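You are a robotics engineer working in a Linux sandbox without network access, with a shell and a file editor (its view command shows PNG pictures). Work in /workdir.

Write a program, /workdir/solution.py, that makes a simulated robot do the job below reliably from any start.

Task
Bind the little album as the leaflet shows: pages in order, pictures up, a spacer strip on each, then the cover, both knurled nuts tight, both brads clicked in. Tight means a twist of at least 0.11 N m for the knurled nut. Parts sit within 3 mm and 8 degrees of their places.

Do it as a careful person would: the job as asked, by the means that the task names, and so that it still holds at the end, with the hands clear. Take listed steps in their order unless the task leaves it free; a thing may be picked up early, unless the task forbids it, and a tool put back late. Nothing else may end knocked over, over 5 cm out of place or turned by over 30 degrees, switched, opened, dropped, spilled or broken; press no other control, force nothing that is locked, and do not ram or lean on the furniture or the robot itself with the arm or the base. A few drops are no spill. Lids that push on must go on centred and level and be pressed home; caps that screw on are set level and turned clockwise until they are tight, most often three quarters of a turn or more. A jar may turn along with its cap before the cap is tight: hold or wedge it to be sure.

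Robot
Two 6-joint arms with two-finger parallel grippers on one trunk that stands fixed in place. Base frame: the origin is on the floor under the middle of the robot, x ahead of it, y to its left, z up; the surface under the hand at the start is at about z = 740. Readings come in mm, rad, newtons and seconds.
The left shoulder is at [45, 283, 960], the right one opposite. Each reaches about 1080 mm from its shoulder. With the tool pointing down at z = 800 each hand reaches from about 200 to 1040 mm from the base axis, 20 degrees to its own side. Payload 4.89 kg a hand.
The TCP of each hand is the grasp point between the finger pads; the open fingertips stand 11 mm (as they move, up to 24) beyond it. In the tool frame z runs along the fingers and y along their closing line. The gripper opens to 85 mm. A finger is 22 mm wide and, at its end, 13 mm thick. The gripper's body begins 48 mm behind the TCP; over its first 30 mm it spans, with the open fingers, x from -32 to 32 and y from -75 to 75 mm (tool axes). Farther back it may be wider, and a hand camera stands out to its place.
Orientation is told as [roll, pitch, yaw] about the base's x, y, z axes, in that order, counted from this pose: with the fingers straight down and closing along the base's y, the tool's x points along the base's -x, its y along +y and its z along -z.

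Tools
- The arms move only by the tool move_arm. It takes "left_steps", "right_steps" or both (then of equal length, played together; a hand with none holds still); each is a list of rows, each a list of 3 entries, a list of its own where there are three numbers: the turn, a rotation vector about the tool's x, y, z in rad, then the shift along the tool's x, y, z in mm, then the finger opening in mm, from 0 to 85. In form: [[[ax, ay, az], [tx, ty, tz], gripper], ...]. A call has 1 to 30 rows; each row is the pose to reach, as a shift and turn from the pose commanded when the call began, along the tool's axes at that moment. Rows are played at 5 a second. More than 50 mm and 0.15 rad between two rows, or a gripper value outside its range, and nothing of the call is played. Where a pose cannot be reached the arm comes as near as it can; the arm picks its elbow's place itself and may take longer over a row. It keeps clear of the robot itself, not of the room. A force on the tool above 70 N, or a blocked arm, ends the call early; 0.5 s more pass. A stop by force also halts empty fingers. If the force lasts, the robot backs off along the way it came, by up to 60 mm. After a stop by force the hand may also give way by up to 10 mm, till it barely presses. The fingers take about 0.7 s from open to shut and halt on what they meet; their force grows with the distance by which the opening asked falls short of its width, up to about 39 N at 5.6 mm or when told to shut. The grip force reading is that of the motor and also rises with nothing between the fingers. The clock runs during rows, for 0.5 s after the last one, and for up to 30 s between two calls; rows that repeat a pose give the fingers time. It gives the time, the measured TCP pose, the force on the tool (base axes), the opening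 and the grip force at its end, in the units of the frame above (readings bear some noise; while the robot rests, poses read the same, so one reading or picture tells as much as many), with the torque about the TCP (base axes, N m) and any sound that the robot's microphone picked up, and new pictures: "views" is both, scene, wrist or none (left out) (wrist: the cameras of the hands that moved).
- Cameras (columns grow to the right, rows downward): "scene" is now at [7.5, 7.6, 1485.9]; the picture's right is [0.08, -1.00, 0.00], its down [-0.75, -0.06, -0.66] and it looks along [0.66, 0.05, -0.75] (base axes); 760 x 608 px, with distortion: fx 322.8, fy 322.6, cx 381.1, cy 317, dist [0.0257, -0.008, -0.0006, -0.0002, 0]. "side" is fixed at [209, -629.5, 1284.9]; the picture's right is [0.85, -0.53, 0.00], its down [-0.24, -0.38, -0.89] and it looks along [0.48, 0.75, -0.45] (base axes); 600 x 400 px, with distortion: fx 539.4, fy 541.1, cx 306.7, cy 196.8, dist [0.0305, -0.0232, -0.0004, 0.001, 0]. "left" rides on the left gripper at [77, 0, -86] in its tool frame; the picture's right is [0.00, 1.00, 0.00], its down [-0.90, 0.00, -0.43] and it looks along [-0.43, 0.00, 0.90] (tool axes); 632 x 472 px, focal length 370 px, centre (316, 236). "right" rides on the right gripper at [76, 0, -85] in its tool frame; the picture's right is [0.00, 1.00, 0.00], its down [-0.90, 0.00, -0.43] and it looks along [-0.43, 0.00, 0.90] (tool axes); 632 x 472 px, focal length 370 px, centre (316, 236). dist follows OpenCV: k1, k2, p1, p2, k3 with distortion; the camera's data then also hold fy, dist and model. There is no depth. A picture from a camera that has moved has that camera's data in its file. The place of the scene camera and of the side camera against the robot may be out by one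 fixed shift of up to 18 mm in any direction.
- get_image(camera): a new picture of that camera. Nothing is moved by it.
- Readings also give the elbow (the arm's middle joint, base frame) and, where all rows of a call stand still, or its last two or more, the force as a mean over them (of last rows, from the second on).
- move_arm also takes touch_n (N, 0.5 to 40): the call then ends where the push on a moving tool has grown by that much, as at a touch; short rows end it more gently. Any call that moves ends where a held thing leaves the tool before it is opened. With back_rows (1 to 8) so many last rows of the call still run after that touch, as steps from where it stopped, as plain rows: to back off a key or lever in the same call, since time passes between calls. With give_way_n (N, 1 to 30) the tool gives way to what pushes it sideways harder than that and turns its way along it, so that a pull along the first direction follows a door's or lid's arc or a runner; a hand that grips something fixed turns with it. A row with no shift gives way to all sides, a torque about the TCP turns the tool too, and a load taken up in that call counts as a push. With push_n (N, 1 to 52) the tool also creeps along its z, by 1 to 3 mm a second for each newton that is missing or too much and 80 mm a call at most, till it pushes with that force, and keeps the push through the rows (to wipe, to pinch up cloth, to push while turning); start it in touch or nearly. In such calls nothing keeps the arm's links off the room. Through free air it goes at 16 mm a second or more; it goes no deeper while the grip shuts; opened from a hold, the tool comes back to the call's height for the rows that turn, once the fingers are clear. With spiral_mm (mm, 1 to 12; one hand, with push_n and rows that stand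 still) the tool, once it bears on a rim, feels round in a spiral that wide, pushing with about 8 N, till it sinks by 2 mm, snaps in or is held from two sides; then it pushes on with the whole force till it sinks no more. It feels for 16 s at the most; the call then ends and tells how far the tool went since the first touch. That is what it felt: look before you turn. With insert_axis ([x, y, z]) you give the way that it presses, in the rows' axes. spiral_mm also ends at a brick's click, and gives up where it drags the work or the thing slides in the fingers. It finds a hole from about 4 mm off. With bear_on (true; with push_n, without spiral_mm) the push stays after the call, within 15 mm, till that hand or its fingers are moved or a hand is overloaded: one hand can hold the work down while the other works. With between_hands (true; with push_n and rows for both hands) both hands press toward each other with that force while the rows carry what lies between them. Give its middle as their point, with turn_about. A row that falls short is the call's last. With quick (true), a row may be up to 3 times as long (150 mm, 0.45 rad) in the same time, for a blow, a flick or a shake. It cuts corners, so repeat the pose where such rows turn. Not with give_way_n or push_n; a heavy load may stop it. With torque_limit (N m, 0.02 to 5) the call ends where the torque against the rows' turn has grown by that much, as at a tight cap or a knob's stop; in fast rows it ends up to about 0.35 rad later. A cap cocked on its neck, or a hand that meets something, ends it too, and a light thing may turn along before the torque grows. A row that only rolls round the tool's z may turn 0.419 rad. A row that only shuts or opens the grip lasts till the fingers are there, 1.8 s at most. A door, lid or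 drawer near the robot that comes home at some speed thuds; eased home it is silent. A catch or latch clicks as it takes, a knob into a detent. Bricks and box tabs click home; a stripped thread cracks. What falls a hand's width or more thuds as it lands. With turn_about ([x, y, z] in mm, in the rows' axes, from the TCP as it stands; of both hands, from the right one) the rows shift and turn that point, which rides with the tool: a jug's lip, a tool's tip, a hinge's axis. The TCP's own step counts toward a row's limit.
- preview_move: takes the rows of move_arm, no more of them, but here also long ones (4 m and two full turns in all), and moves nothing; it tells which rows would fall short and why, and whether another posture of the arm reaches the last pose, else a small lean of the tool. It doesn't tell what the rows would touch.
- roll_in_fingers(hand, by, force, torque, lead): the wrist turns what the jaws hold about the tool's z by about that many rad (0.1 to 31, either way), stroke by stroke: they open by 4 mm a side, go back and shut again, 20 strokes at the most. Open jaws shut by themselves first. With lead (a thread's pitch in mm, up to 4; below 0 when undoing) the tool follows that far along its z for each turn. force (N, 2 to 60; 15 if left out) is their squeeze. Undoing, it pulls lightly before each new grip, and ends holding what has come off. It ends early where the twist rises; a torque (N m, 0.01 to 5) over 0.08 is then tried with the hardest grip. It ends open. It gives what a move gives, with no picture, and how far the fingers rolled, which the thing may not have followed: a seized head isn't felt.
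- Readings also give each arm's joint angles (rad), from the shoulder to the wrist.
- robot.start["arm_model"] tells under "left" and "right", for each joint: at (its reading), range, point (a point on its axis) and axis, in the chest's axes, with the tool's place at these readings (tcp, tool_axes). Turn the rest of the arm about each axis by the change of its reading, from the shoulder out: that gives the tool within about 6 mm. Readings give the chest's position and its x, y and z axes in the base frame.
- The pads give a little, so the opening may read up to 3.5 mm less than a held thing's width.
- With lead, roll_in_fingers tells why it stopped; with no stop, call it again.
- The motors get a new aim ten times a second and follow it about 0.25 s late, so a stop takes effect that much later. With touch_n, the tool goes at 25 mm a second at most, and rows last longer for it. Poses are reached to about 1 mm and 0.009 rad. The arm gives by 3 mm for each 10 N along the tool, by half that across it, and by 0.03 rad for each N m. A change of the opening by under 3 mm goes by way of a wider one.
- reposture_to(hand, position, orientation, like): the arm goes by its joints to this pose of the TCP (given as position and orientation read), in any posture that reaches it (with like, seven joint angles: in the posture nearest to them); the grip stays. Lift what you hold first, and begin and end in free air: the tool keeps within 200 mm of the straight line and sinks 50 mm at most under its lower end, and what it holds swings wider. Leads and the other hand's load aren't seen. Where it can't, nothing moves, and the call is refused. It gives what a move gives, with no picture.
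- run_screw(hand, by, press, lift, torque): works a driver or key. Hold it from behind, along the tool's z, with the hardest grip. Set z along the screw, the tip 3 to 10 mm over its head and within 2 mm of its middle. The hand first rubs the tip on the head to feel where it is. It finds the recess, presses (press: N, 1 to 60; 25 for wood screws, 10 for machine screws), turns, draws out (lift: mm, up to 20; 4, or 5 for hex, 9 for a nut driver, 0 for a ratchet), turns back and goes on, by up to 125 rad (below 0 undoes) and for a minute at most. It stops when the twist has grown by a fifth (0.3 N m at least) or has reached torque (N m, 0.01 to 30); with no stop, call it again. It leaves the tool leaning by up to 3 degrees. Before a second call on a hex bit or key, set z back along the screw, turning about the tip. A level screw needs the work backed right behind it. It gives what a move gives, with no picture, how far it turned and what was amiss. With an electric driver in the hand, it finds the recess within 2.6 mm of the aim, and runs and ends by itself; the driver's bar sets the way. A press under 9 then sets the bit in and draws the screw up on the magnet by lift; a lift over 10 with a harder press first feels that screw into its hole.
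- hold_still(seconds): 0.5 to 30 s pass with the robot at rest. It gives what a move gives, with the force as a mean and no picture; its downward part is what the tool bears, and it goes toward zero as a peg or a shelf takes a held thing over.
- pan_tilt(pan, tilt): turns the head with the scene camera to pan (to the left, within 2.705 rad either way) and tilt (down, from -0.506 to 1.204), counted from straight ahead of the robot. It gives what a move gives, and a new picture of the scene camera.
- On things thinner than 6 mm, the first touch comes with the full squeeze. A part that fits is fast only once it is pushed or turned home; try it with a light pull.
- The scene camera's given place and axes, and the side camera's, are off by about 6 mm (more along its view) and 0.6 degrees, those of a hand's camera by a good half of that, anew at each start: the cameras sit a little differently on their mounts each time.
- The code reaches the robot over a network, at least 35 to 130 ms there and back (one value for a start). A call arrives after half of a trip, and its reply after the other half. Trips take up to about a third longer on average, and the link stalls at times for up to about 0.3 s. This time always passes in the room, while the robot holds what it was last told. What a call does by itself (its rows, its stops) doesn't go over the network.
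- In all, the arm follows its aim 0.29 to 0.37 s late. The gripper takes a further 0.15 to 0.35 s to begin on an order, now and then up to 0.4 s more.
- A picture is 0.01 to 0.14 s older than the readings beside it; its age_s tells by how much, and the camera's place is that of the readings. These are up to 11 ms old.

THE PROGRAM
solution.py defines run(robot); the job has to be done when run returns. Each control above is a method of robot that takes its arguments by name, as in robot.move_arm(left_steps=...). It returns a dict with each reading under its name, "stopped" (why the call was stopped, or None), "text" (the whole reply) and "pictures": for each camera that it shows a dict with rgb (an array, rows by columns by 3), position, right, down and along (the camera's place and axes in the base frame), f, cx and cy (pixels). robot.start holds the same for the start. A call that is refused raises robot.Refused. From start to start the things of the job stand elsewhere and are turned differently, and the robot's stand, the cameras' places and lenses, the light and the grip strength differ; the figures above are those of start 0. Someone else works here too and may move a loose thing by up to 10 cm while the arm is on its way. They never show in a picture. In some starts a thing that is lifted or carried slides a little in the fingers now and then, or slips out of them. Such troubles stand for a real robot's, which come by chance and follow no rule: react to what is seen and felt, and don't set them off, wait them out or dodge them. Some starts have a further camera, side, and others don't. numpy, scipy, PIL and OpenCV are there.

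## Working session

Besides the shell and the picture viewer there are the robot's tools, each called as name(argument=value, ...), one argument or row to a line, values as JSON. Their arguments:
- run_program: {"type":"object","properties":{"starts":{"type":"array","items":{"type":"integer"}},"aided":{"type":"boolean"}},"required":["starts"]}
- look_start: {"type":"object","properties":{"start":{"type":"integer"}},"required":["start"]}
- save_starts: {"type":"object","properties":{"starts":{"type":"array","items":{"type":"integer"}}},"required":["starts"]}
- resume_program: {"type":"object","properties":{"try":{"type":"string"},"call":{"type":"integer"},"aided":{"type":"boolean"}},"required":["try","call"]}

Start 0 reads:
time_s: 0.0
left_position: [508.2, 236.5, 1090.8]
left_orientation: [0.0, 0.0, 0.0]
left_wrist_force: [-0.4, 0.3, 1.0]
left_wrist_torque: [0.0, 0.02, -0.02]
left_grip_width: 85.4
left_grip_force: 0.1
left_joint angles: [0.108, -0.054, 0.0, 1.758, 1.702, 1.571, 0.108]
left_elbow: [36.4, 413.6, 1384.7]
right_position: [674.7, -210.5, 1032.2]
right_orientation: [0.0, 0.0, 0.0]
right_wrist_force: [-0.6, -0.4, -0.4]
right_wrist_torque: [-0.02, -0.01, 0.02]
right_grip_width: 85.3
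right_grip_force: 0.2
right_joint angles: [0.12, 0.367, 0.0, 1.415, 1.782, 1.571, 0.12]
right_elbow: [207.8, -391.0, 1355.0]
chest position: [0.0, -0.1, 960.0]
chest axes: [[1.0, 0.0, 0.0], [0.0, 1.0, 0.0], [0.0, 0.0, 1.0]]
head pan, tilt: [0.082, 0.85]
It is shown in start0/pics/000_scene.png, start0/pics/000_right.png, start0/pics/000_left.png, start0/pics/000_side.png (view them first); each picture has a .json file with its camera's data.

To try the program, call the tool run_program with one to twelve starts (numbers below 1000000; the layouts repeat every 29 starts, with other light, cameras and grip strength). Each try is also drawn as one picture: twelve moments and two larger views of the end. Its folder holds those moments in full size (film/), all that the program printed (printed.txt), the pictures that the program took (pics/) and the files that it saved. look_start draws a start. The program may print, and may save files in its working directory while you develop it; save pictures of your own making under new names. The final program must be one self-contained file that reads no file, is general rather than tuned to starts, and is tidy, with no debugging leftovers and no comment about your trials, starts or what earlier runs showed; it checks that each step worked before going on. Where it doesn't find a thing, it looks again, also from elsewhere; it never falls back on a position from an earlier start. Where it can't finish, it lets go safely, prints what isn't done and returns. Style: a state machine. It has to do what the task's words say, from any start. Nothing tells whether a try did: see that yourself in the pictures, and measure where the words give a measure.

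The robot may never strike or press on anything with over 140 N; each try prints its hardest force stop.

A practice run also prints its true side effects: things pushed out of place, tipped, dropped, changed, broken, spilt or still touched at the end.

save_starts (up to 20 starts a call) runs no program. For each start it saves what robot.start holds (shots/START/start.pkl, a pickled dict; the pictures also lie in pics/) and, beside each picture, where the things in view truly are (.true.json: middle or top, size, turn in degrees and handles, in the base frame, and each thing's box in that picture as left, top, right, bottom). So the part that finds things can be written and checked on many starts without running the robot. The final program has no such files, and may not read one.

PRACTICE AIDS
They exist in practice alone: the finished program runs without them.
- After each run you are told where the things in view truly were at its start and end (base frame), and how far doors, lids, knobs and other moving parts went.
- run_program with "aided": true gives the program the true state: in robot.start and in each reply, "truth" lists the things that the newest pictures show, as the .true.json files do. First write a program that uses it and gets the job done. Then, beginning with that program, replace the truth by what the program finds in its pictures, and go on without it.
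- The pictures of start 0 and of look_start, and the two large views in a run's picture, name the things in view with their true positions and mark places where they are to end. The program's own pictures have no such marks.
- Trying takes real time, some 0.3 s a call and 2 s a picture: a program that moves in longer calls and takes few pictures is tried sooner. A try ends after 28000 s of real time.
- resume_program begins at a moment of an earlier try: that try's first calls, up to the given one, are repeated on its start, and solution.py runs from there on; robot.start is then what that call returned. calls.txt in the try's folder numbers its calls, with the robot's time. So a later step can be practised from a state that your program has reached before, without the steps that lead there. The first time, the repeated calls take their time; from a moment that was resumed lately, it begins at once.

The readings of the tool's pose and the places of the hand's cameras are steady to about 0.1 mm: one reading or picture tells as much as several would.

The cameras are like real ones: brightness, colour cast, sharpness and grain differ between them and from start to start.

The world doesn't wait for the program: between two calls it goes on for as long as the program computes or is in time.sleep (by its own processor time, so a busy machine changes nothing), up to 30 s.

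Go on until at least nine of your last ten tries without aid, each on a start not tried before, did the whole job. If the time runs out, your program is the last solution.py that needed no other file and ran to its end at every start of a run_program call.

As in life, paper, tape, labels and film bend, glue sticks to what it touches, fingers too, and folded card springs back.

```bash
cd /workdir; ls -laR . | head -60; cat start0/pics/*.json; nproc; free -g; python3 -V
```

```text
.:
total 16
drwxr-xr-x  4 agent agent 4096 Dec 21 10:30 .
drwxr-xr-x 22 root  root  4096 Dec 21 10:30 ..
drwxr-xr-x  2 agent agent 4096 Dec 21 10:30 pics
drwxr-xr-x  3 agent agent 4096 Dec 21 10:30 start0

./pics:
total 8
drwxr-xr-x 2 agent agent 4096 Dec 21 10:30 .
drwxr-xr-x 4 agent agent 4096 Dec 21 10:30 ..

./start0:
total 12
drwxr-xr-x 3 agent agent 4096 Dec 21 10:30 .
drwxr-xr-x 4 agent agent 4096 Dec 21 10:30 ..
drwxr-xr-x 2 agent agent 4096 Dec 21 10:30 pics

./start0/pics:
total 1620
drwxr-xr-x 2 agent agent   4096 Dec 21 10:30 .
drwxr-xr-x 3 agent agent   4096 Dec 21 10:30 ..
-rw-r--r-- 1 agent agent    191 Jan  1  1970 000_left.json
-rw-r--r-- 1 agent agent 372229 Jan  1  1970 000_left.png
-rw-r--r-- 1 agent agent    192 Jan  1  1970 000_right.json
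-rw-r--r-- 1 agent agent 347900 Jan  1  1970 000_right.png
-rw-r--r-- 1 agent agent    271 Jan  1  1970 000_scene.json
-rw-r--r-- 1 agent agent 575912 Jan  1  1970 000_scene.png
-rw-r--r-- 1 agent agent    275 Jan  1  1970 000_side.json
-rw-r--r-- 1 agent agent 333930 Jan  1  1970 000_side.png
{"position": [431.9, 236.7, 1177.0], "right": [0.0008, 1.0, -0.0007], "down": [0.9028, -0.0004, 0.43], "along": [0.43, -0.0009, -0.9028], "f": 370.0, "cx": 316.0, "cy": 236.0, "age_s": 0.105}{"position": [599.1, -209.9, 1118.2], "right": [0.0006, 1.0, -0.0003], "down": [0.9028, -0.0005, 0.43], "along": [0.43, -0.0006, -0.9028], "f": 370.0, "cx": 316.0, "cy": 236.0, "age_s": 0.089}{"position": [7.5, 7.6, 1485.9], "right": [0.0811, -0.9967, 0.0], "down": [-0.7491, -0.0609, -0.6597], "along": [0.6575, 0.0535, -0.7516], "f": 322.8, "cx": 381.1, "cy": 317.0, "fy": 322.6, "dist": [0.0257, -0.008, -0.0006, -0.0002, 0], "model": "radial", "age_s": 0.106}{"position": [209.0, -629.5, 1284.9], "right": [0.8456, -0.5339, 0.0], "down": [-0.2412, -0.3821, -0.8921], "along": [0.4763, 0.7543, -0.4518], "f": 539.4, "cx": 306.7, "cy": 196.8, "fy": 541.1, "dist": [0.0305, -0.0232, -0.0004, 0.001, 0], "model": "radial", "age_s": 0.104}2
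               total        used        free      shared  buff/cache   available
Mem:               3           0           3           0           0           3
Swap:              0           0           0
Python 3.13.15
```

View /workdir/start0/pics/000_scene.png

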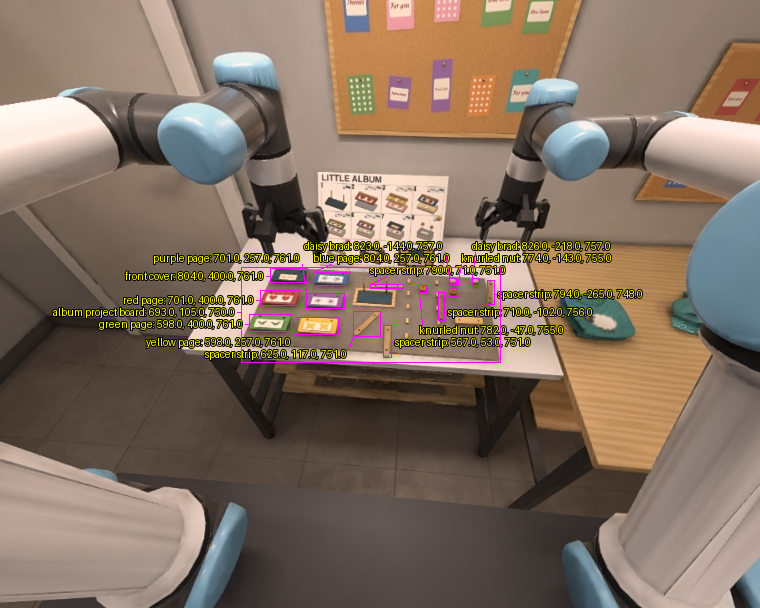

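View /workdir/start0/pics/000_right.png

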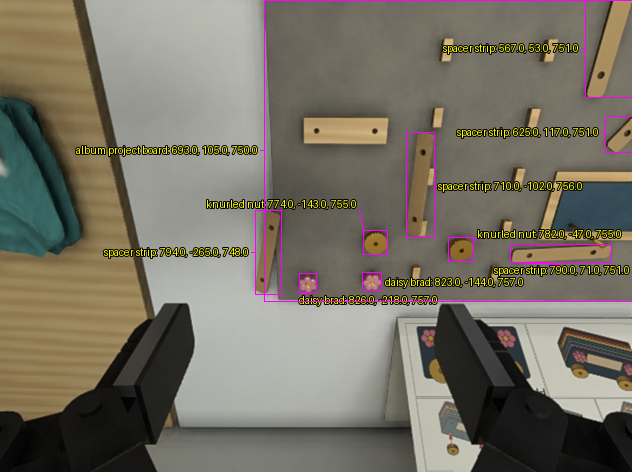

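View /workdir/start0/pics/000_left.png

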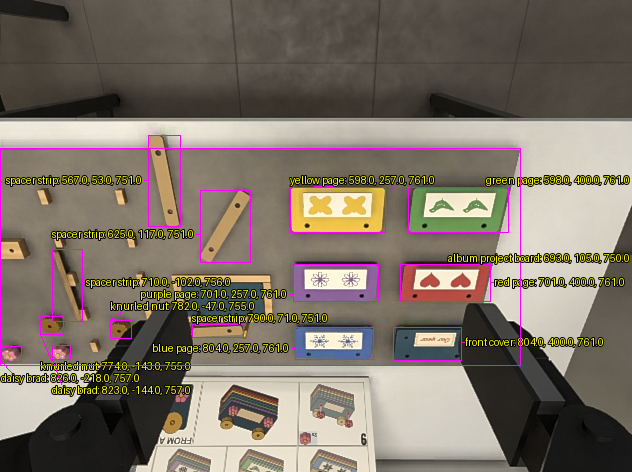

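View /workdir/start0/pics/000_side.png

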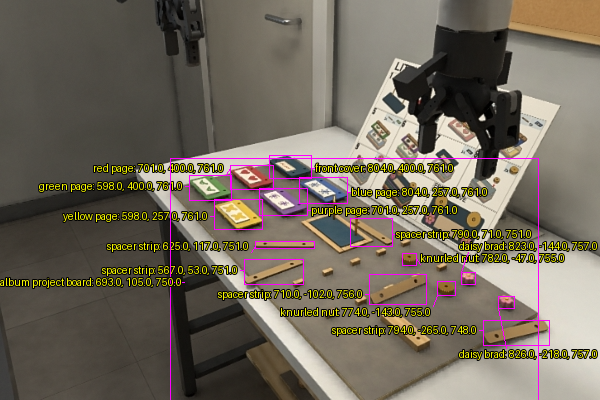

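save_starts(
  starts=[0,1,2,3,4,5,6,7,8,9,10,11,12,13,14,15,16,17,18,19],
)

```text
shots/0: start.pkl, pics/000_scene.true.json, pics/000_right.true.json, pics/000_left.true.json, pics/000_side.true.json
shots/1: start.pkl, pics/000_scene.true.json, pics/000_right.true.json, pics/000_left.true.json, pics/000_side.true.json
shots/2: start.pkl, pics/000_scene.true.json, pics/000_right.true.json, pics/000_left.true.json, pics/000_side.true.json
shots/3: start.pkl, pics/000_scene.true.json, pics/000_right.true.json, pics/000_left.true.json, pics/000_side.true.json
shots/4: start.pkl, pics/000_scene.true.json, pics/000_right.true.json, pics/000_left.true.json, pics/000_side.true.json
shots/5: start.pkl, pics/000_scene.true.json, pics/000_right.true.json, pics/000_left.true.json, pics/000_side.true.json
shots/6: start.pkl, pics/000_scene.true.json, pics/000_right.true.json, pics/000_left.true.json, pics/000_side.true.json
shots/7: start.pkl, pics/000_scene.true.json, pics/000_right.true.json, pics/000_left.true.json, pics/000_side.true.json
shots/8: start.pkl, pics/000_scene.true.json, pics/000_right.true.json, pics/000_left.true.json, pics/000_side.true.json
shots/9: start.pkl, pics/000_scene.true.json, pics/000_right.true.json, pics/000_left.true.json, pics/000_side.true.json
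shots/10: start.pkl, pics/000_scene.true.json, pics/000_right.true.json, pics/000_left.true.json, pics/000_side.true.json
shots/11: start.pkl, pics/000_scene.true.json, pics/000_right.true.json, pics/000_left.true.json, pics/000_side.true.json
shots/12: start.pkl, pics/000_scene.true.json, pics/000_right.true.json, pics/000_left.true.json, pics/000_side.true.json
shots/13: start.pkl, pics/000_scene.true.json, pics/000_right.true.json, pics/000_left.true.json, pics/000_side.true.json
shots/14: start.pkl, pics/000_scene.true.json, pics/000_right.true.json, pics/000_left.true.json, pics/000_side.true.json
shots/15: start.pkl, pics/000_scene.true.json, pics/000_right.true.json, pics/000_left.true.json, pics/000_side.true.json
shots/16: start.pkl, pics/000_scene.true.json, pics/000_right.true.json, pics/000_left.true.json, pics/000_side.true.json
shots/17: start.pkl, pics/000_scene.true.json, pics/000_right.true.json, pics/000_left.true.json, pics/000_side.true.json
shots/18: start.pkl, pics/000_scene.true.json, pics/000_right.true.json, pics/000_left.true.json, pics/000_side.true.json
shots/19: start.pkl, pics/000_scene.true.json, pics/000_right.true.json, pics/000_left.true.json, pics/000_side.true.json
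```

save_starts(
  starts=[20,21,22,23,24,25,26,27,28],
)

```text
shots/20: start.pkl, pics/000_scene.true.json, pics/000_right.true.json, pics/000_left.true.json, pics/000_side.true.json
shots/21: start.pkl, pics/000_scene.true.json, pics/000_right.true.json, pics/000_left.true.json, pics/000_side.true.json
shots/22: start.pkl, pics/000_scene.true.json, pics/000_right.true.json, pics/000_left.true.json, pics/000_side.true.json
shots/23: start.pkl, pics/000_scene.true.json, pics/000_right.true.json, pics/000_left.true.json, pics/000_side.true.json
shots/24: start.pkl, pics/000_scene.true.json, pics/000_right.true.json, pics/000_left.true.json, pics/000_side.true.json
shots/25: start.pkl, pics/000_scene.true.json, pics/000_right.true.json, pics/000_left.true.json, pics/000_side.true.json
shots/26: start.pkl, pics/000_scene.true.json, pics/000_right.true.json, pics/000_left.true.json, pics/000_side.true.json
shots/27: start.pkl, pics/000_scene.true.json, pics/000_right.true.json, pics/000_left.true.json, pics/000_side.true.json
shots/28: start.pkl, pics/000_scene.true.json, pics/000_right.true.json, pics/000_left.true.json, pics/000_side.true.json
```

```bash
cd /workdir; ls -R shots/0; cat shots/0/pics/000_scene.true.json; python3 -c "
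import pickle
d=pickle.load(open('shots/0/start.pkl','rb'))
for k,v in d.items():
    if k!='pictures': print(k,repr(v))
for k,v in d['pictures'].items():
    print(k,{a:(b if a!='rgb' else b.shape) for a,b in v.items()})
"; pip list 2>/dev/null
```

```text
shots/0:
pics
start.pkl

shots/0/pics:
000_left.json
000_left.png
000_left.true.json
000_right.json
000_right.png
000_right.true.json
000_scene.json
000_scene.png
000_scene.true.json
000_side.json
000_side.png
000_side.true.json
{"time_s": 0.0, "things": [{"name": "red page", "centre": [701.0, 400.0, 761.0], "size": [110.0, 56.0, 7.0], "yaw": -90.0, "tilt": 0, "foot_top_z": [758.0, 765.0], "box": [260, 290, 299, 305]}, {"name": "spacer strip", "centre": [790.0, 71.0, 751.0], "size": [110.0, 16.0, 4.0], "yaw": -87.0, "tilt": 0, "foot_top_z": [749.0, 753.0], "box": [370, 284, 403, 288]}, {"name": "yellow page", "centre": [598.0, 257.0, 761.0], "size": [110.0, 56.0, 7.0], "yaw": -90.0, "tilt": 0, "foot_top_z": [758.0, 765.0], "box": [297, 317, 338, 334]}, {"name": "spacer strip", "centre": [710.0, -102.0, 756.0], "size": [110.0, 16.0, 4.0], "yaw": 180.0, "tilt": 44, "foot_top_z": [749.0, 763.0], "box": [438, 292, 444, 320]}, {"name": "blue page", "centre": [804.0, 257.0, 761.0], "size": [110.0, 56.0, 7.0], "yaw": -90.0, "tilt": 0, "foot_top_z": [758.0, 765.0], "box": [313, 272, 349, 285]}, {"name": "spacer strip", "centre": [567.0, 53.0, 751.0], "size": [110.0, 16.0, 4.0], "yaw": 1.0, "tilt": 0, "foot_top_z": [749.0, 753.0], "box": [383, 325, 391, 357]}, {"name": "green page", "centre": [598.0, 400.0, 761.0], "size": [110.0, 56.0, 7.0], "yaw": -90.0, "tilt": 0, "foot_top_z": [758.0, 765.0], "box": [249, 314, 291, 331]}, {"name": "spacer strip", "centre": [625.0, 117.0, 751.0], "size": [110.0, 16.0, 4.0], "yaw": 147.0, "tilt":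 0, "foot_top_z": [749.0, 753.0], "box": [353, 311, 380, 336]}, {"name": "purple page", "centre": [701.0, 257.0, 761.0], "size": [110.0, 56.0, 7.0], "yaw": -90.0, "tilt": 0, "foot_top_z": [758.0, 765.0], "box": [306, 293, 344, 308]}, {"name": "spacer strip", "centre": [794.0, -265.0, 748.0], "size": [110.0, 16.0, 4.0], "yaw": 169.0, "tilt": 20, "foot_top_z": [740.0, 756.0], "box": [487, 280, 494, 304]}, {"name": "front cover", "centre": [804.0, 400.0, 761.0], "size": [110.0, 56.0, 6.0], "yaw": -90.0, "tilt": 0, "foot_top_z": [758.0, 764.0], "box": [270, 268, 307, 282]}, {"name": "knurled nut", "centre": [782.0, -47.0, 755.0], "size": [23.0, 23.0, 12.0], "yaw": -82.0, "tilt": 0, "foot_top_z": [749.0, 761.0], "box": [419, 285, 426, 292]}, {"name": "knurled nut", "centre": [774.0, -143.0, 755.0], "size": [23.0, 23.0, 12.0], "yaw": -40.0, "tilt": 0, "foot_top_z": [749.0, 761.0], "box": [449, 288, 457, 296]}, {"name": "daisy brad", "centre": [826.0, -218.0, 757.0], "size": [21.0, 18.0, 16.0], "yaw": -175.0, "tilt": 0, "foot_top_z": [749.0, 765.0], "box": [472, 278, 479, 285]}, {"name": "daisy brad", "centre": [823.0, -144.0, 757.0], "size": [21.0, 18.0, 16.0], "yaw": 31.0, "tilt": 0, "foot_top_z": [749.0, 765.0], "box": [449, 278, 456, 284]}, {"name": "album project board", "centre": [693.0, 105.0, 750.0], "size": [720.0, 330.0, 21.0], "yaw": -90.0, "tilt": 0, "foot_top_z": [740.0, 761.0], "box": [241, 267, 500, 362]}]}stopped None
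text 'time_s: 0.0\nleft_position: [508.2, 236.5, 1090.8]\nleft_orientation: [0.0, 0.0, 0.0]\nleft_wrist_force: [-0.4, 0.3, 1.0]\nleft_wrist_torque: [0.0, 0.02, -0.02]\nleft_grip_width: 85.4\nleft_grip_force: 0.1\nleft_joint angles: [0.108, -0.054, 0.0, 1.758, 1.702, 1.571, 0.108]\nleft_elbow: [36.4, 413.6, 1384.7]\nright_position: [674.7, -210.5, 1032.2]\nright_orientation: [0.0, 0.0, 0.0]\nright_wrist_force: [-0.6, -0.4, -0.4]\nright_wrist_torque: [-0.02, -0.01, 0.02]\nright_grip_width: 85.3\nright_grip_force: 0.2\nright_joint angles: [0.12, 0.367, 0.0, 1.415, 1.782, 1.571, 0.12]\nright_elbow: [207.8, -391.0, 1355.0]\nchest position: [0.0, -0.1, 960.0]\nchest axes: [[1.0, 0.0, 0.0], [0.0, 1.0, 0.0], [0.0, 0.0, 1.0]]\nhead pan, tilt: [0.082, 0.85]'
time_s 0.0
left_position [508.2, 236.5, 1090.8]
left_orientation [0.0, 0.0, 0.0]
left_wrist_force [-0.4, 0.3, 1.0]
left_wrist_torque [0.0, 0.02, -0.02]
left_grip_width 85.4
left_grip_force 0.1
left_joint angles [0.108, -0.054, 0.0, 1.758, 1.702, 1.571, 0.108]
left_elbow [36.4, 413.6, 1384.7]
right_position [674.7, -210.5, 1032.2]
right_orientation [0.0, 0.0, 0.0]
right_wrist_force [-0.6, -0.4, -0.4]
right_wrist_torque [-0.02, -0.01, 0.02]
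right_grip_width 85.3
right_grip_force 0.2
right_joint angles [0.12, 0.367, 0.0, 1.415, 1.782, 1.571, 0.12]
right_elbow [207.8, -391.0, 1355.0]
chest position [0.0, -0.1, 960.0]
chest axes [[1.0, 0.0, 0.0], [0.0, 1.0, 0.0], [0.0, 0.0, 1.0]]
head pan, tilt [0.082, 0.85]
arm_model {'left': {'at': [0.10873, -0.05411, 0.0, 1.75667, 1.70257, 1.57062, 0.10873], 'range': [[-2.96706, 2.96706], [-1.65806, 1.95477], [0.0, 0.0], [0.03491, 2.86234], [-1.15192, 4.76475], [-2.96706, 2.96706], [-3.05433, 3.05433]], 'point': [[60.0, 420.0, 0.0], [45.0, 282.8, 0.0], [45.0, 282.8, 0.0], [36.4, 415.5, 424.4], [422.7, 373.4, 372.9], [408.9, 247.1, 372.9], [508.3, 236.3, 272.8]], 'axis': [[0.0, 0.0, -1.0], [0.1084, 0.9941, 0.0], [0.0, 0.0, 0.0], [0.1084, 0.9941, 0.0], [-0.1084, -0.9941, 0.0], [0.9941, -0.1084, -0.0001], [0.0001, 0.0001, 1.0]], 'slides': [False, False, False, False, False, False, False], 'tcp': [508.3, 236.3, 130.8], 'tool_axes': [[-1.0, 0.0, 0.0001], [0.0, 1.0, -0.0001], [-0.0001, -0.0001, -1.0]]}, 'right': {'at': [0.1206, 0.36652, 0.0, 1.41599, 1.78268, 1.5708, 0.12043], 'range': [[-2.96706, 2.96706], [-1.65806, 1.95477], [0.0, 0.0], [0.03491, 2.86234], [-1.15192, 4.76475], [-2.96706, 2.96706], [-3.05433, 3.05433]], 'point': [[60.0, -420.0, 0.0], [43.4, -283.0, 0.0], [43.4, -283.0, 0.0], [210.4, -394.7, 396.8], [590.8, -348.7, 314.4], [575.6, -222.6, 314.4], [674.8, -210.5, 214.4]], 'axis': [[0.0, 0.0, 1.0], [-0.1202, 0.9927, 0.0], [0.0, 0.0, 0.0], [-0.1202, 0.9927, 0.0], [0.1202, -0.9927, 0.0], [-0.9927, -0.1202, -0.0001], [0.0, 0.0001, -1.0]], 'slides': [False, False, False, False, False, False, False], 'tcp': [674.8, -210.5, 72.3], 'tool_axes': [[-1.0, -0.0001, 0.0], [-0.0001, 1.0, 0.0001], [0.0, 0.0001, -1.0]]}}
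scene {'position': array([   7.5,    7.6, 1485.9]), 'right': array([ 0.0811, -0.9967,  0.    ]), 'down': array([-0.7491, -0.0609, -0.6597]), 'along': array([ 0.6575,  0.0535, -0.7516]), 'f': 322.8, 'cx': 381.1, 'cy': 317.0, 'fy': 322.6, 'dist': array([ 0.0257, -0.008 , -0.0006, -0.0002,  0.    ]), 'model': 'radial', 'age_s': 0.106, 'rgb': (608, 760, 3)}
right {'position': array([ 599.1, -209.9, 1118.2]), 'right': array([ 6.e-04,  1.e+00, -3.e-04]), 'down': array([ 9.028e-01, -5.000e-04,  4.300e-01]), 'along': array([ 4.300e-01, -6.000e-04, -9.028e-01]), 'f': 370.0, 'cx': 316.0, 'cy': 236.0, 'age_s': 0.089, 'rgb': (472, 632, 3)}
left {'position': array([ 431.9,  236.7, 1177. ]), 'right': array([ 8.e-04,  1.e+00, -7.e-04]), 'down': array([ 9.028e-01, -4.000e-04,  4.300e-01]), 'along': array([ 4.300e-01, -9.000e-04, -9.028e-01]), 'f': 370.0, 'cx': 316.0, 'cy': 236.0, 'age_s': 0.105, 'rgb': (472, 632, 3)}
side {'position': array([ 209. , -629.5, 1284.9]), 'right': array([ 0.8456, -0.5339,  0.    ]), 'down': array([-0.2412, -0.3821, -0.8921]), 'along': array([ 0.4763,  0.7543, -0.4518]), 'f': 539.4, 'cx': 306.7, 'cy': 196.8, 'fy': 541.1, 'dist': array([ 0.0305, -0.0232, -0.0004,  0.001 ,  0.    ]), 'model': 'radial', 'age_s': 0.104, 'rgb': (400, 600, 3)}
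```

```bash
cd /workdir; mkdir -p tmp; cat > tmp/summ.py <<'E'
import json,pickle,glob,numpy as np
for s in range(29):
    d=pickle.load(open(f'shots/{s}/start.pkl','rb'))
    th={}
    for f in glob.glob(f'shots/{s}/pics/*.true.json'):
        for t in json.load(open(f))['things']:
            th[(t['name'],tuple(t['centre']))]=t
    print('==',s,d['left_position'],d['right_position'],d['left_orientation'],d['right_orientation'],d['head pan, tilt'],list(d['pictures']), d['chest position'])
    for k in sorted(th):
        t=th[k]; print('   ',t['name'],[int(x) for x in t['centre']],[int(x) for x in t['size']],t['yaw'],t['tilt'],t['foot_top_z'])
E
python3 tmp/summ.py > tmp/summ.txt; head -120 tmp/summ.txt; grep -E "==|board" tmp/summ.txt
```

```text
== 0 [508.2, 236.5, 1090.8] [674.7, -210.5, 1032.2] [0.0, 0.0, 0.0] [0.0, 0.0, 0.0] [0.082, 0.85] ['scene', 'right', 'left', 'side'] [0.0, -0.1, 960.0]
    album project board [693, 105, 750] [720, 330, 21] -90.0 0 [740.0, 761.0]
    blue page [804, 257, 761] [110, 56, 7] -90.0 0 [758.0, 765.0]
    daisy brad [823, -144, 757] [21, 18, 16] 31.0 0 [749.0, 765.0]
    daisy brad [826, -218, 757] [21, 18, 16] -175.0 0 [749.0, 765.0]
    front cover [804, 400, 761] [110, 56, 6] -90.0 0 [758.0, 764.0]
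    green page [598, 400, 761] [110, 56, 7] -90.0 0 [758.0, 765.0]
    knurled nut [774, -143, 755] [23, 23, 12] -40.0 0 [749.0, 761.0]
    knurled nut [782, -47, 755] [23, 23, 12] -82.0 0 [749.0, 761.0]
    purple page [701, 257, 761] [110, 56, 7] -90.0 0 [758.0, 765.0]
    red page [701, 400, 761] [110, 56, 7] -90.0 0 [758.0, 765.0]
    spacer strip [567, 53, 751] [110, 16, 4] 1.0 0 [749.0, 753.0]
    spacer strip [625, 117, 751] [110, 16, 4] 147.0 0 [749.0, 753.0]
    spacer strip [710, -102, 756] [110, 16, 4] 180.0 44 [749.0, 763.0]
    spacer strip [790, 71, 751] [110, 16, 4] -87.0 0 [749.0, 753.0]
    spacer strip [794, -265, 748] [110, 16, 4] 169.0 20 [740.0, 756.0]
    yellow page [598, 257, 761] [110, 56, 7] -90.0 0 [758.0, 765.0]
== 1 [553.8, 86.5, 1011.0] [653.3, -366.2, 1027.4] [0.0, 0.0, 0.0] [-0.002, -0.002, 0.002] [-0.065, 0.641] ['scene', 'right', 'left', 'side'] [0.1, -0.0, 960.0]
    album project board [793, -95, 750] [720, 330, 21] -90.0 0 [740.0, 761.0]
    blue page [904, 57, 761] [110, 56, 7] -90.0 0 [758.0, 765.0]
    daisy brad [645, -409, 757] [21, 18, 16] -8.0 0 [749.0, 765.0]
    daisy brad [979, -226, 752] [21, 18, 16] -87.0 134 [740.0, 764.0]
    front cover [904, 200, 761] [110, 56, 6] -90.0 0 [758.0, 764.0]
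    green page [698, 200, 761] [110, 56, 7] -90.0 0 [758.0, 765.0]
    knurled nut [700, -412, 755] [23, 23, 12] -145.0 0 [749.0, 761.0]
    knurled nut [913, -440, 755] [23, 23, 12] -21.0 0 [749.0, 761.0]
    purple page [801, 57, 761] [110, 56, 7] -90.0 0 [758.0, 765.0]
    red page [801, 200, 761] [110, 56, 7] -90.0 0 [758.0, 765.0]
    spacer strip [654, -306, 751] [110, 16, 4] 107.0 0 [749.0, 753.0]
    spacer strip [694, -96, 751] [110, 16, 4] -32.0 0 [749.0, 753.0]
    spacer strip [699, -157, 751] [110, 16, 4] 154.0 0 [749.0, 753.0]
    spacer strip [909, -300, 759] [110, 16, 4] 31.0 14 [749.0, 769.0]
    spacer strip [924, -90, 751] [110, 16, 4] -75.0 0 [749.0, 753.0]
    yellow page [698, 57, 761] [110, 56, 7] -90.0 0 [758.0, 765.0]
== 2 [505.5, 242.4, 1089.6] [574.7, -299.4, 1074.6] [0.0, 0.0, 0.0] [0.0, 0.0, 0.0] [0.03, 0.796] ['scene', 'right', 'left', 'side'] [0.2, 0.1, 959.9]
    blue page [904, 157, 761] [110, 56, 7] -90.0 0 [758.0, 765.0]
    daisy brad [882, -224, 757] [21, 18, 16] -35.0 0 [749.0, 765.0]
    daisy brad [923, -236, 757] [21, 18, 16] -46.0 0 [749.0, 765.0]
    front cover [904, 300, 761] [110, 56, 6] -90.0 0 [758.0, 764.0]
    green page [698, 300, 761] [110, 56, 7] -90.0 0 [758.0, 765.0]
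    knurled nut [629, -374, 746] [23, 23, 12] -166.0 0 [740.0, 752.0]
    knurled nut [934, -130, 755] [23, 23, 12] -50.0 0 [749.0, 761.0]
    purple page [801, 157, 761] [110, 56, 7] -90.0 0 [758.0, 765.0]
    red page [801, 300, 761] [110, 56, 7] -90.0 0 [758.0, 765.0]
    spacer strip [632, -91, 751] [110, 16, 4] 65.0 0 [749.0, 753.0]
    spacer strip [679, -15, 751] [110, 16, 4] 6.0 0 [749.0, 753.0]
    spacer strip [774, -204, 758] [110, 16, 4] 14.0 18 [749.0, 766.0]
    spacer strip [791, -397, 742] [110, 16, 4] 19.0 0 [740.0, 744.0]
    spacer strip [918, -373, 749] [110, 16, 4] 125.0 8 [740.0, 757.0]
    yellow page [698, 157, 761] [110, 56, 7] -90.0 0 [758.0, 765.0]
== 3 [582.0, 235.1, 1047.1] [600.6, -292.6, 1075.2] [0.0, 0.0, 0.0] [0.0, 0.0, 0.0] [0.086, 0.855] ['scene', 'right', 'left', 'side'] [0.3, 0.1, 959.9]
    album project board [693, 55, 750] [720, 330, 21] -90.0 0 [740.0, 761.0]
    blue page [804, 207, 761] [110, 56, 7] -90.0 0 [758.0, 765.0]
    daisy brad [521, -180, 748] [21, 18, 16] -146.0 37 [733.0, 762.0]
    daisy brad [656, 26, 757] [21, 18, 16] 50.0 0 [749.0, 765.0]
    front cover [804, 350, 761] [110, 56, 6] -90.0 0 [758.0, 764.0]
    green page [598, 350, 761] [110, 56, 7] -90.0 0 [758.0, 765.0]
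    knurled nut [574, -220, 755] [23, 23, 12] 160.0 0 [749.0, 761.0]
    knurled nut [824, -279, 755] [23, 23, 12] -68.0 0 [749.0, 761.0]
    purple page [701, 207, 761] [110, 56, 7] -90.0 0 [758.0, 765.0]
    red page [701, 350, 761] [110, 56, 7] -90.0 0 [758.0, 765.0]
    spacer strip [569, 85, 751] [110, 16, 4] -123.0 0 [749.0, 753.0]
    spacer strip [607, -334, 747] [110, 16, 4] 148.0 8 [740.0, 754.0]
    spacer strip [675, -121, 751] [110, 16, 4] -116.0 0 [749.0, 753.0]
    spacer strip [829, -214, 751] [110, 16, 4] -135.0 0 [749.0, 753.0]
    spacer strip [835, -50, 751] [110, 16, 4] -99.0 0 [749.0, 753.0]
    yellow page [598, 207, 761] [110, 56, 7] -90.0 0 [758.0, 765.0]
== 4 [673.8, 224.0, 1030.8] [619.9, -326.8, 1068.4] [0.0, 0.0, 0.0] [0.0, 0.0, 0.0] [-0.148, 0.897] ['scene', 'right', 'left', 'side'] [0.0, -0.0, 959.9]
    back cover [633, -95, 778] [110, 56, 58] -90.0 0 [749.0, 807.0]
    blue page [704, 57, 761] [110, 56, 7] -90.0 0 [758.0, 765.0]
    daisy brad [453, -428, 757] [21, 18, 16] 136.0 0 [749.0, 765.0]
    daisy brad [757, -357, 757] [21, 18, 16] -149.0 0 [749.0, 765.0]
    front cover [704, 200, 761] [110, 56, 6] -90.0 0 [758.0, 764.0]
    green page [498, 200, 761] [110, 56, 7] -90.0 0 [758.0, 765.0]
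    knurled nut [480, -121, 755] [23, 23, 12] -17.0 0 [749.0, 761.0]
    knurled nut [577, -171, 755] [23, 23, 12] 60.0 0 [749.0, 761.0]
    purple page [601, 57, 761] [110, 56, 7] -90.0 0 [758.0, 765.0]
    red page [601, 200, 761] [110, 56, 7] -90.0 0 [758.0, 765.0]
    spacer strip [414, -112, 742] [110, 16, 4] 93.0 0 [740.0, 744.0]
    spacer strip [531, -465, 749] [110, 16, 4] -40.0 10 [740.0, 758.0]
    spacer strip [614, -398, 751] [110, 16, 4] -76.0 0 [749.0, 753.0]
    spacer strip [685, -485, 748] [110, 16, 4] -80.0 6 [740.0, 756.0]
    spacer strip [723, -197, 760] [110, 16, 4] -107.0 4 [755.0, 764.0]
    yellow page [498, 57, 761] [110, 56, 7] -90.0 0 [758.0, 765.0]
== 5 [607.2, 313.0, 1058.4] [567.7, -270.5, 1031.5] [0.0, 0.0, 0.0] [0.0, 0.0, 0.0] [-0.073, 0.833] ['scene', 'right', 'left', 'side'] [0.1, 0.0, 959.9]
    album project board [693, 5, 750] [720, 330, 21] -90.0 0 [740.0, 761.0]
    blue page [804, 157, 761] [110, 56, 7] -90.0 0 [758.0, 765.0]
    daisy brad [780, -85, 757] [21, 18, 16] 23.0 0 [749.0, 765.0]
    daisy brad [791, -46, 757] [21, 18, 16] 21.0 0 [749.0, 765.0]
    front cover [804, 300, 761] [110, 56, 6] -90.0 0 [758.0, 764.0]
    green page [598, 300, 761] [110, 56, 7] -90.0 0 [758.0, 765.0]
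    knurled nut [792, -400, 746] [23, 23, 12] 166.0 0 [740.0, 752.0]
    knurled nut [834, -34, 755] [23, 23, 12] -20.0 0 [749.0, 761.0]
    purple page [701, 157, 761] [110, 56, 7] -90.0 0 [758.0, 765.0]
    red page [701, 300, 761] [110, 56, 7] -90.0 0 [758.0, 765.0]
    spacer strip [583, -374, 749] [110, 16, 4] 99.0 7 [740.0, 757.0]
    spacer strip [610, -20, 751] [110, 16, 4] 41.0 0 [749.0, 753.0]
    spacer strip [672, -347, 751] [110, 16, 4] 86.0 0 [749.0, 753.0]
    spacer strip [691, -174, 757] [110, 16, 4] 146.0 52 [749.0, 764.0]
    spacer strip [724, -270, 751] [110, 16, 4] -83.0 0 [749.0, 753.0]
    yellow page [598, 157, 761] [110, 56, 7] -90.0 0 [758.0, 765.0]
== 6 [593.7, 296.9, 1074.4] [710.8, -264.3, 1000.4] [0.0, 0.0, 0.0] [0.0, 0.0, 0.0] [0.162, 0.883] ['scene', 'right', 'left', 'side'] [-0.1, -0.2, 960.0]
    back cover [683, 55, 778] [110, 56, 58] -90.0 0 [749.0, 807.0]
    blue page [754, 207, 761] [110, 56, 7] -90.0 0 [758.0, 765.0]
    daisy brad [460, -94, 748] [21, 18, 16] -95.0 0 [740.0, 756.0]
    daisy brad [570, 105, 757] [21, 18, 16] -70.0 0 [749.0, 765.0]
    front cover [754, 350, 761] [110, 56, 6] -90.0 0 [758.0, 764.0]
    green page [548, 350, 761] [110, 56, 7] -90.0 0 [758.0, 765.0]
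    knurled nut [543, 55, 755] [23, 23, 12] -165.0 0 [749.0, 761.0]
    knurled nut [615, -14, 755] [23, 23, 12] 116.0 0 [749.0, 761.0]
    purple page [651, 207, 761] [110, 56, 7] -90.0 0 [758.0, 765.0]
    red page [651, 350, 761] [110, 56, 7] -90.0 0 [758.0, 765.0]
    spacer strip [507, -232, 751] [110, 16, 4] 54.0 0 [749.0, 753.0]
    spacer strip [648, -95, 751] [110, 16, 4] 160.0 0 [749.0, 753.0]
    spacer strip [685, -187, 751] [110, 16, 4] -1.0 0 [749.0, 753.0]
    spacer strip [731, -164, 751] [110, 16, 4] 167.0 0 [749.0, 753.0]
    spacer strip [753, -267, 751] [110, 16, 4] -85.0 0 [749.0, 753.0]
    yellow page [548, 207, 761] [110, 56, 7] -90.0 0 [758.0, 765.0]
== 7 [644.0, 305.9, 992.1] [593.9, -198.3, 1076.5] [0.0, 0.0, 0.0] [0.0, 0.0, 0.0] [0.003, 0.92] ['scene', 'right', 'left', 'side'] [-0.1, 0.0, 960.0]
    back cover [633, 5, 778] [110, 56, 58] -90.0 0 [749.0, 807.0]
== 0 [508.2, 236.5, 1090.8] [674.7, -210.5, 1032.2] [0.0, 0.0, 0.0] [0.0, 0.0, 0.0] [0.082, 0.85] ['scene', 'right', 'left', 'side'] [0.0, -0.1, 960.0]
    album project board [693, 105, 750] [720, 330, 21] -90.0 0 [740.0, 761.0]
== 1 [553.8, 86.5, 1011.0] [653.3, -366.2, 1027.4] [0.0, 0.0, 0.0] [-0.002, -0.002, 0.002] [-0.065, 0.641] ['scene', 'right', 'left', 'side'] [0.1, -0.0, 960.0]
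    album project board [793, -95, 750] [720, 330, 21] -90.0 0 [740.0, 761.0]
== 2 [505.5, 242.4, 1089.6] [574.7, -299.4, 1074.6] [0.0, 0.0, 0.0] [0.0, 0.0, 0.0] [0.03, 0.796] ['scene', 'right', 'left', 'side'] [0.2, 0.1, 959.9]
== 3 [582.0, 235.1, 1047.1] [600.6, -292.6, 1075.2] [0.0, 0.0, 0.0] [0.0, 0.0, 0.0] [0.086, 0.855] ['scene', 'right', 'left', 'side'] [0.3, 0.1, 959.9]
    album project board [693, 55, 750] [720, 330, 21] -90.0 0 [740.0, 761.0]
== 4 [673.8, 224.0, 1030.8] [619.9, -326.8, 1068.4] [0.0, 0.0, 0.0] [0.0, 0.0, 0.0] [-0.148, 0.897] ['scene', 'right', 'left', 'side'] [0.0, -0.0, 959.9]
== 5 [607.2, 313.0, 1058.4] [567.7, -270.5, 1031.5] [0.0, 0.0, 0.0] [0.0, 0.0, 0.0] [-0.073, 0.833] ['scene', 'right', 'left', 'side'] [0.1, 0.0, 959.9]
    album project board [693, 5, 750] [720, 330, 21] -90.0 0 [740.0, 761.0]
== 6 [593.7, 296.9, 1074.4] [710.8, -264.3, 1000.4] [0.0, 0.0, 0.0] [0.0, 0.0, 0.0] [0.162, 0.883] ['scene', 'right', 'left', 'side'] [-0.1, -0.2, 960.0]
== 7 [644.0, 305.9, 992.1] [593.9, -198.3, 1076.5] [0.0, 0.0, 0.0] [0.0, 0.0, 0.0] [0.003, 0.92] ['scene', 'right', 'left', 'side'] [-0.1, 0.0, 960.0]
== 8 [626.2, 324.2, 1040.4] [531.1, -179.4, 1020.0] [0.0, 0.0, 0.0] [0.0, 0.0, 0.0] [0.129, 0.789] ['scene', 'right', 'left', 'side'] [-0.1, 0.1, 960.0]
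    album project board [793, 105, 750] [720, 330, 21] -90.0 0 [740.0, 761.0]
== 9 [698.7, 232.4, 1019.6] [673.5, -382.8, 1027.0] [0.0, 0.0, 0.0] [0.0, 0.0, 0.0] [0.077, 0.84] ['scene', 'right', 'left', 'side'] [0.1, -0.1, 959.9]
== 10 [518.7, 212.1, 1067.9] [603.8, -243.0, 1016.6] [0.0, 0.0, 0.0] [0.0, 0.0, 0.0] [0.136, 0.721] ['scene', 'right', 'left', 'side'] [0.1, 0.1, 959.9]
    album project board [693, 5, 750] [720, 330, 21] -90.0 0 [740.0, 761.0]
== 11 [640.8, 346.6, 1005.6] [724.0, -349.7, 1006.5] [0.0, 0.0, 0.002] [-0.003, -0.002, 0.002] [-0.079, 0.866] ['scene', 'right', 'left', 'side'] [0.2, 0.1, 960.0]
== 12 [659.8, 219.8, 1015.7] [593.5, -267.7, 1058.5] [0.0, 0.0, 0.0] [0.0, 0.0, 0.0] [-0.04, 0.871] ['scene', 'right', 'left', 'side'] [0.0, -0.0, 960.0]
== 13 [596.1, 288.0, 1041.8] [645.2, -306.3, 1038.0] [0.0, 0.0, 0.002] [0.0, 0.0, 0.0] [0.134, 0.829] ['scene', 'right', 'left', 'side'] [0.1, 0.1, 960.0]
    album project board [693, 105, 750] [720, 330, 21] -90.0 0 [740.0, 761.0]
== 14 [601.1, 138.1, 1073.3] [580.3, -286.5, 1088.9] [0.0, 0.0, 0.0] [0.0, 0.0, 0.0] [-0.075, 0.867] ['scene', 'right', 'left', 'side'] [-0.1, 0.0, 959.9]
    album project board [643, -95, 750] [720, 330, 21] -90.0 0 [740.0, 761.0]
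== 15 [554.3, 83.0, 1078.5] [653.8, -391.1, 1037.6] [0.0, 0.0, 0.0] [0.0, 0.0, 0.0] [-0.237, 0.883] ['scene', 'right', 'left', 'side'] [0.2, -0.2, 960.1]
== 16 [596.8, 276.9, 1037.3] [607.0, -286.8, 1018.0] [0.0, 0.0, 0.0] [0.0, 0.0, 0.0] [-0.024, 0.85] ['scene', 'right', 'left', 'side'] [-0.1, 0.0, 960.1]
    album project board [643, 55, 750] [720, 330, 21] -90.0 0 [740.0, 761.0]
== 17 [582.9, 137.7, 988.9] [574.0, -371.0, 1041.3] [0.0, 0.0, 0.0] [-0.003, -0.002, 0.002] [-0.115, 0.864] ['scene', 'right', 'left', 'side'] [0.2, -0.2, 959.9]
    album project board [643, -95, 750] [720, 330, 21] -90.0 0 [740.0, 761.0]
== 18 [554.8, 80.2, 1077.8] [615.0, -390.2, 1039.5] [0.0, 0.0, 0.0] [0.0, 0.0, 0.0] [-0.038, 0.82] ['scene', 'right', 'left', 'side'] [0.0, 0.1, 960.0]
    album project board [743, -95, 750] [720, 330, 21] -90.0 0 [740.0, 761.0]
== 19 [679.0, 186.4, 1003.6] [511.3, -229.9, 1037.0] [0.0, 0.0, 0.0] [0.0, 0.0, 0.0] [0.117, 0.613] ['scene', 'right', 'left', 'side'] [-0.0, -0.1, 960.0]
    album project board [743, -45, 750] [720, 330, 21] -90.0 0 [740.0, 761.0]
== 20 [653.7, 314.4, 993.6] [602.0, -216.8, 1013.1] [0.0, 0.0, 0.0] [0.0, 0.0, 0.0] [0.016, 0.85] ['scene', 'right', 'left', 'side'] [0.1, -0.1, 960.0]
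    album project board [693, 5, 750] [720, 330, 21] -90.0 0 [740.0, 761.0]
== 21 [622.9, 245.9, 1068.2] [544.0, -287.5, 1052.5] [0.0, 0.0, 0.0] [0.0, 0.0, 0.0] [-0.087, 0.902] ['scene', 'right', 'left', 'side'] [0.2, -0.0, 960.0]
    album project board [593, -45, 750] [720, 330, 21] -90.0 0 [740.0, 761.0]
== 22 [528.3, 187.0, 1008.8] [526.1, -193.3, 990.1] [0.0, 0.0, 0.0] [0.0, 0.0, 0.0] [0.073, 0.798] ['scene', 'right', 'left', 'side'] [-0.1, 0.0, 960.0]
    album project board [793, 55, 750] [720, 330, 21] -90.0 0 [740.0, 761.0]
== 23 [591.9, 181.0, 1002.8] [519.4, -210.7, 1066.5] [0.0, 0.0, 0.0] [0.0, 0.0, 0.0] [-0.04, 0.878] ['scene', 'right', 'left', 'side'] [-0.1, 0.1, 960.1]
    album project board [643, 5, 750] [720, 330, 21] -90.0 0 [740.0, 761.0]
== 24 [624.8, 135.2, 1015.6] [622.4, -318.9, 986.3] [0.0, 0.0, 0.0] [0.0, 0.0, 0.0] [-0.312, 0.6] ['scene', 'right', 'left', 'side'] [-0.1, -0.1, 960.0]
    album project board [793, -95, 750] [720, 330, 21] -90.0 0 [740.0, 761.0]
== 25 [654.8, 345.4, 1019.2] [665.8, -189.5, 991.2] [0.0, 0.0, 0.0] [0.0, 0.0, 0.0] [0.188, 0.759] ['scene', 'right', 'left', 'side'] [0.0, -0.1, 959.9]
    album project board [693, 105, 750] [720, 330, 21] -90.0 0 [740.0, 761.0]
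== 26 [577.2, 326.9, 1013.0] [549.4, -111.6, 989.9] [0.0, 0.0, 0.0] [0.0, 0.0, 0.0] [0.19, 0.607] ['scene', 'right', 'left', 'side'] [-0.1, -0.1, 959.9]
    album project board [793, 105, 750] [720, 330, 21] -90.0 0 [740.0, 761.0]
== 27 [581.1, 304.9, 1050.1] [604.1, -192.7, 1035.6] [0.0, 0.0, 0.0] [0.0, 0.0, 0.0] [-0.009, 0.771] ['scene', 'right', 'left', 'side'] [-0.2, -0.1, 960.1]
    album project board [793, 55, 750] [720, 330, 21] -90.0 0 [740.0, 761.0]
== 28 [569.1, 355.8, 999.9] [560.5, -226.0, 1035.6] [0.0, 0.0, 0.0] [0.0, 0.0, 0.0] [0.033, 0.853] ['scene', 'right', 'left', 'side'] [-0.1, -0.1, 960.1]
    album project board [693, 55, 750] [720, 330, 21] -90.0 0 [740.0, 761.0]
```

```bash
cd /workdir; python3 -c "
import cv2,numpy as np
ims=[cv2.imread(f'shots/{s}/pics/000_scene.png')[130:430,180:600] for s in range(12)]
M=np.vstack([np.hstack(ims[i*4:i*4+4]) for i in range(3)])
cv2.imwrite('tmp/m.png',M)
"
```

```text
(no output)
```

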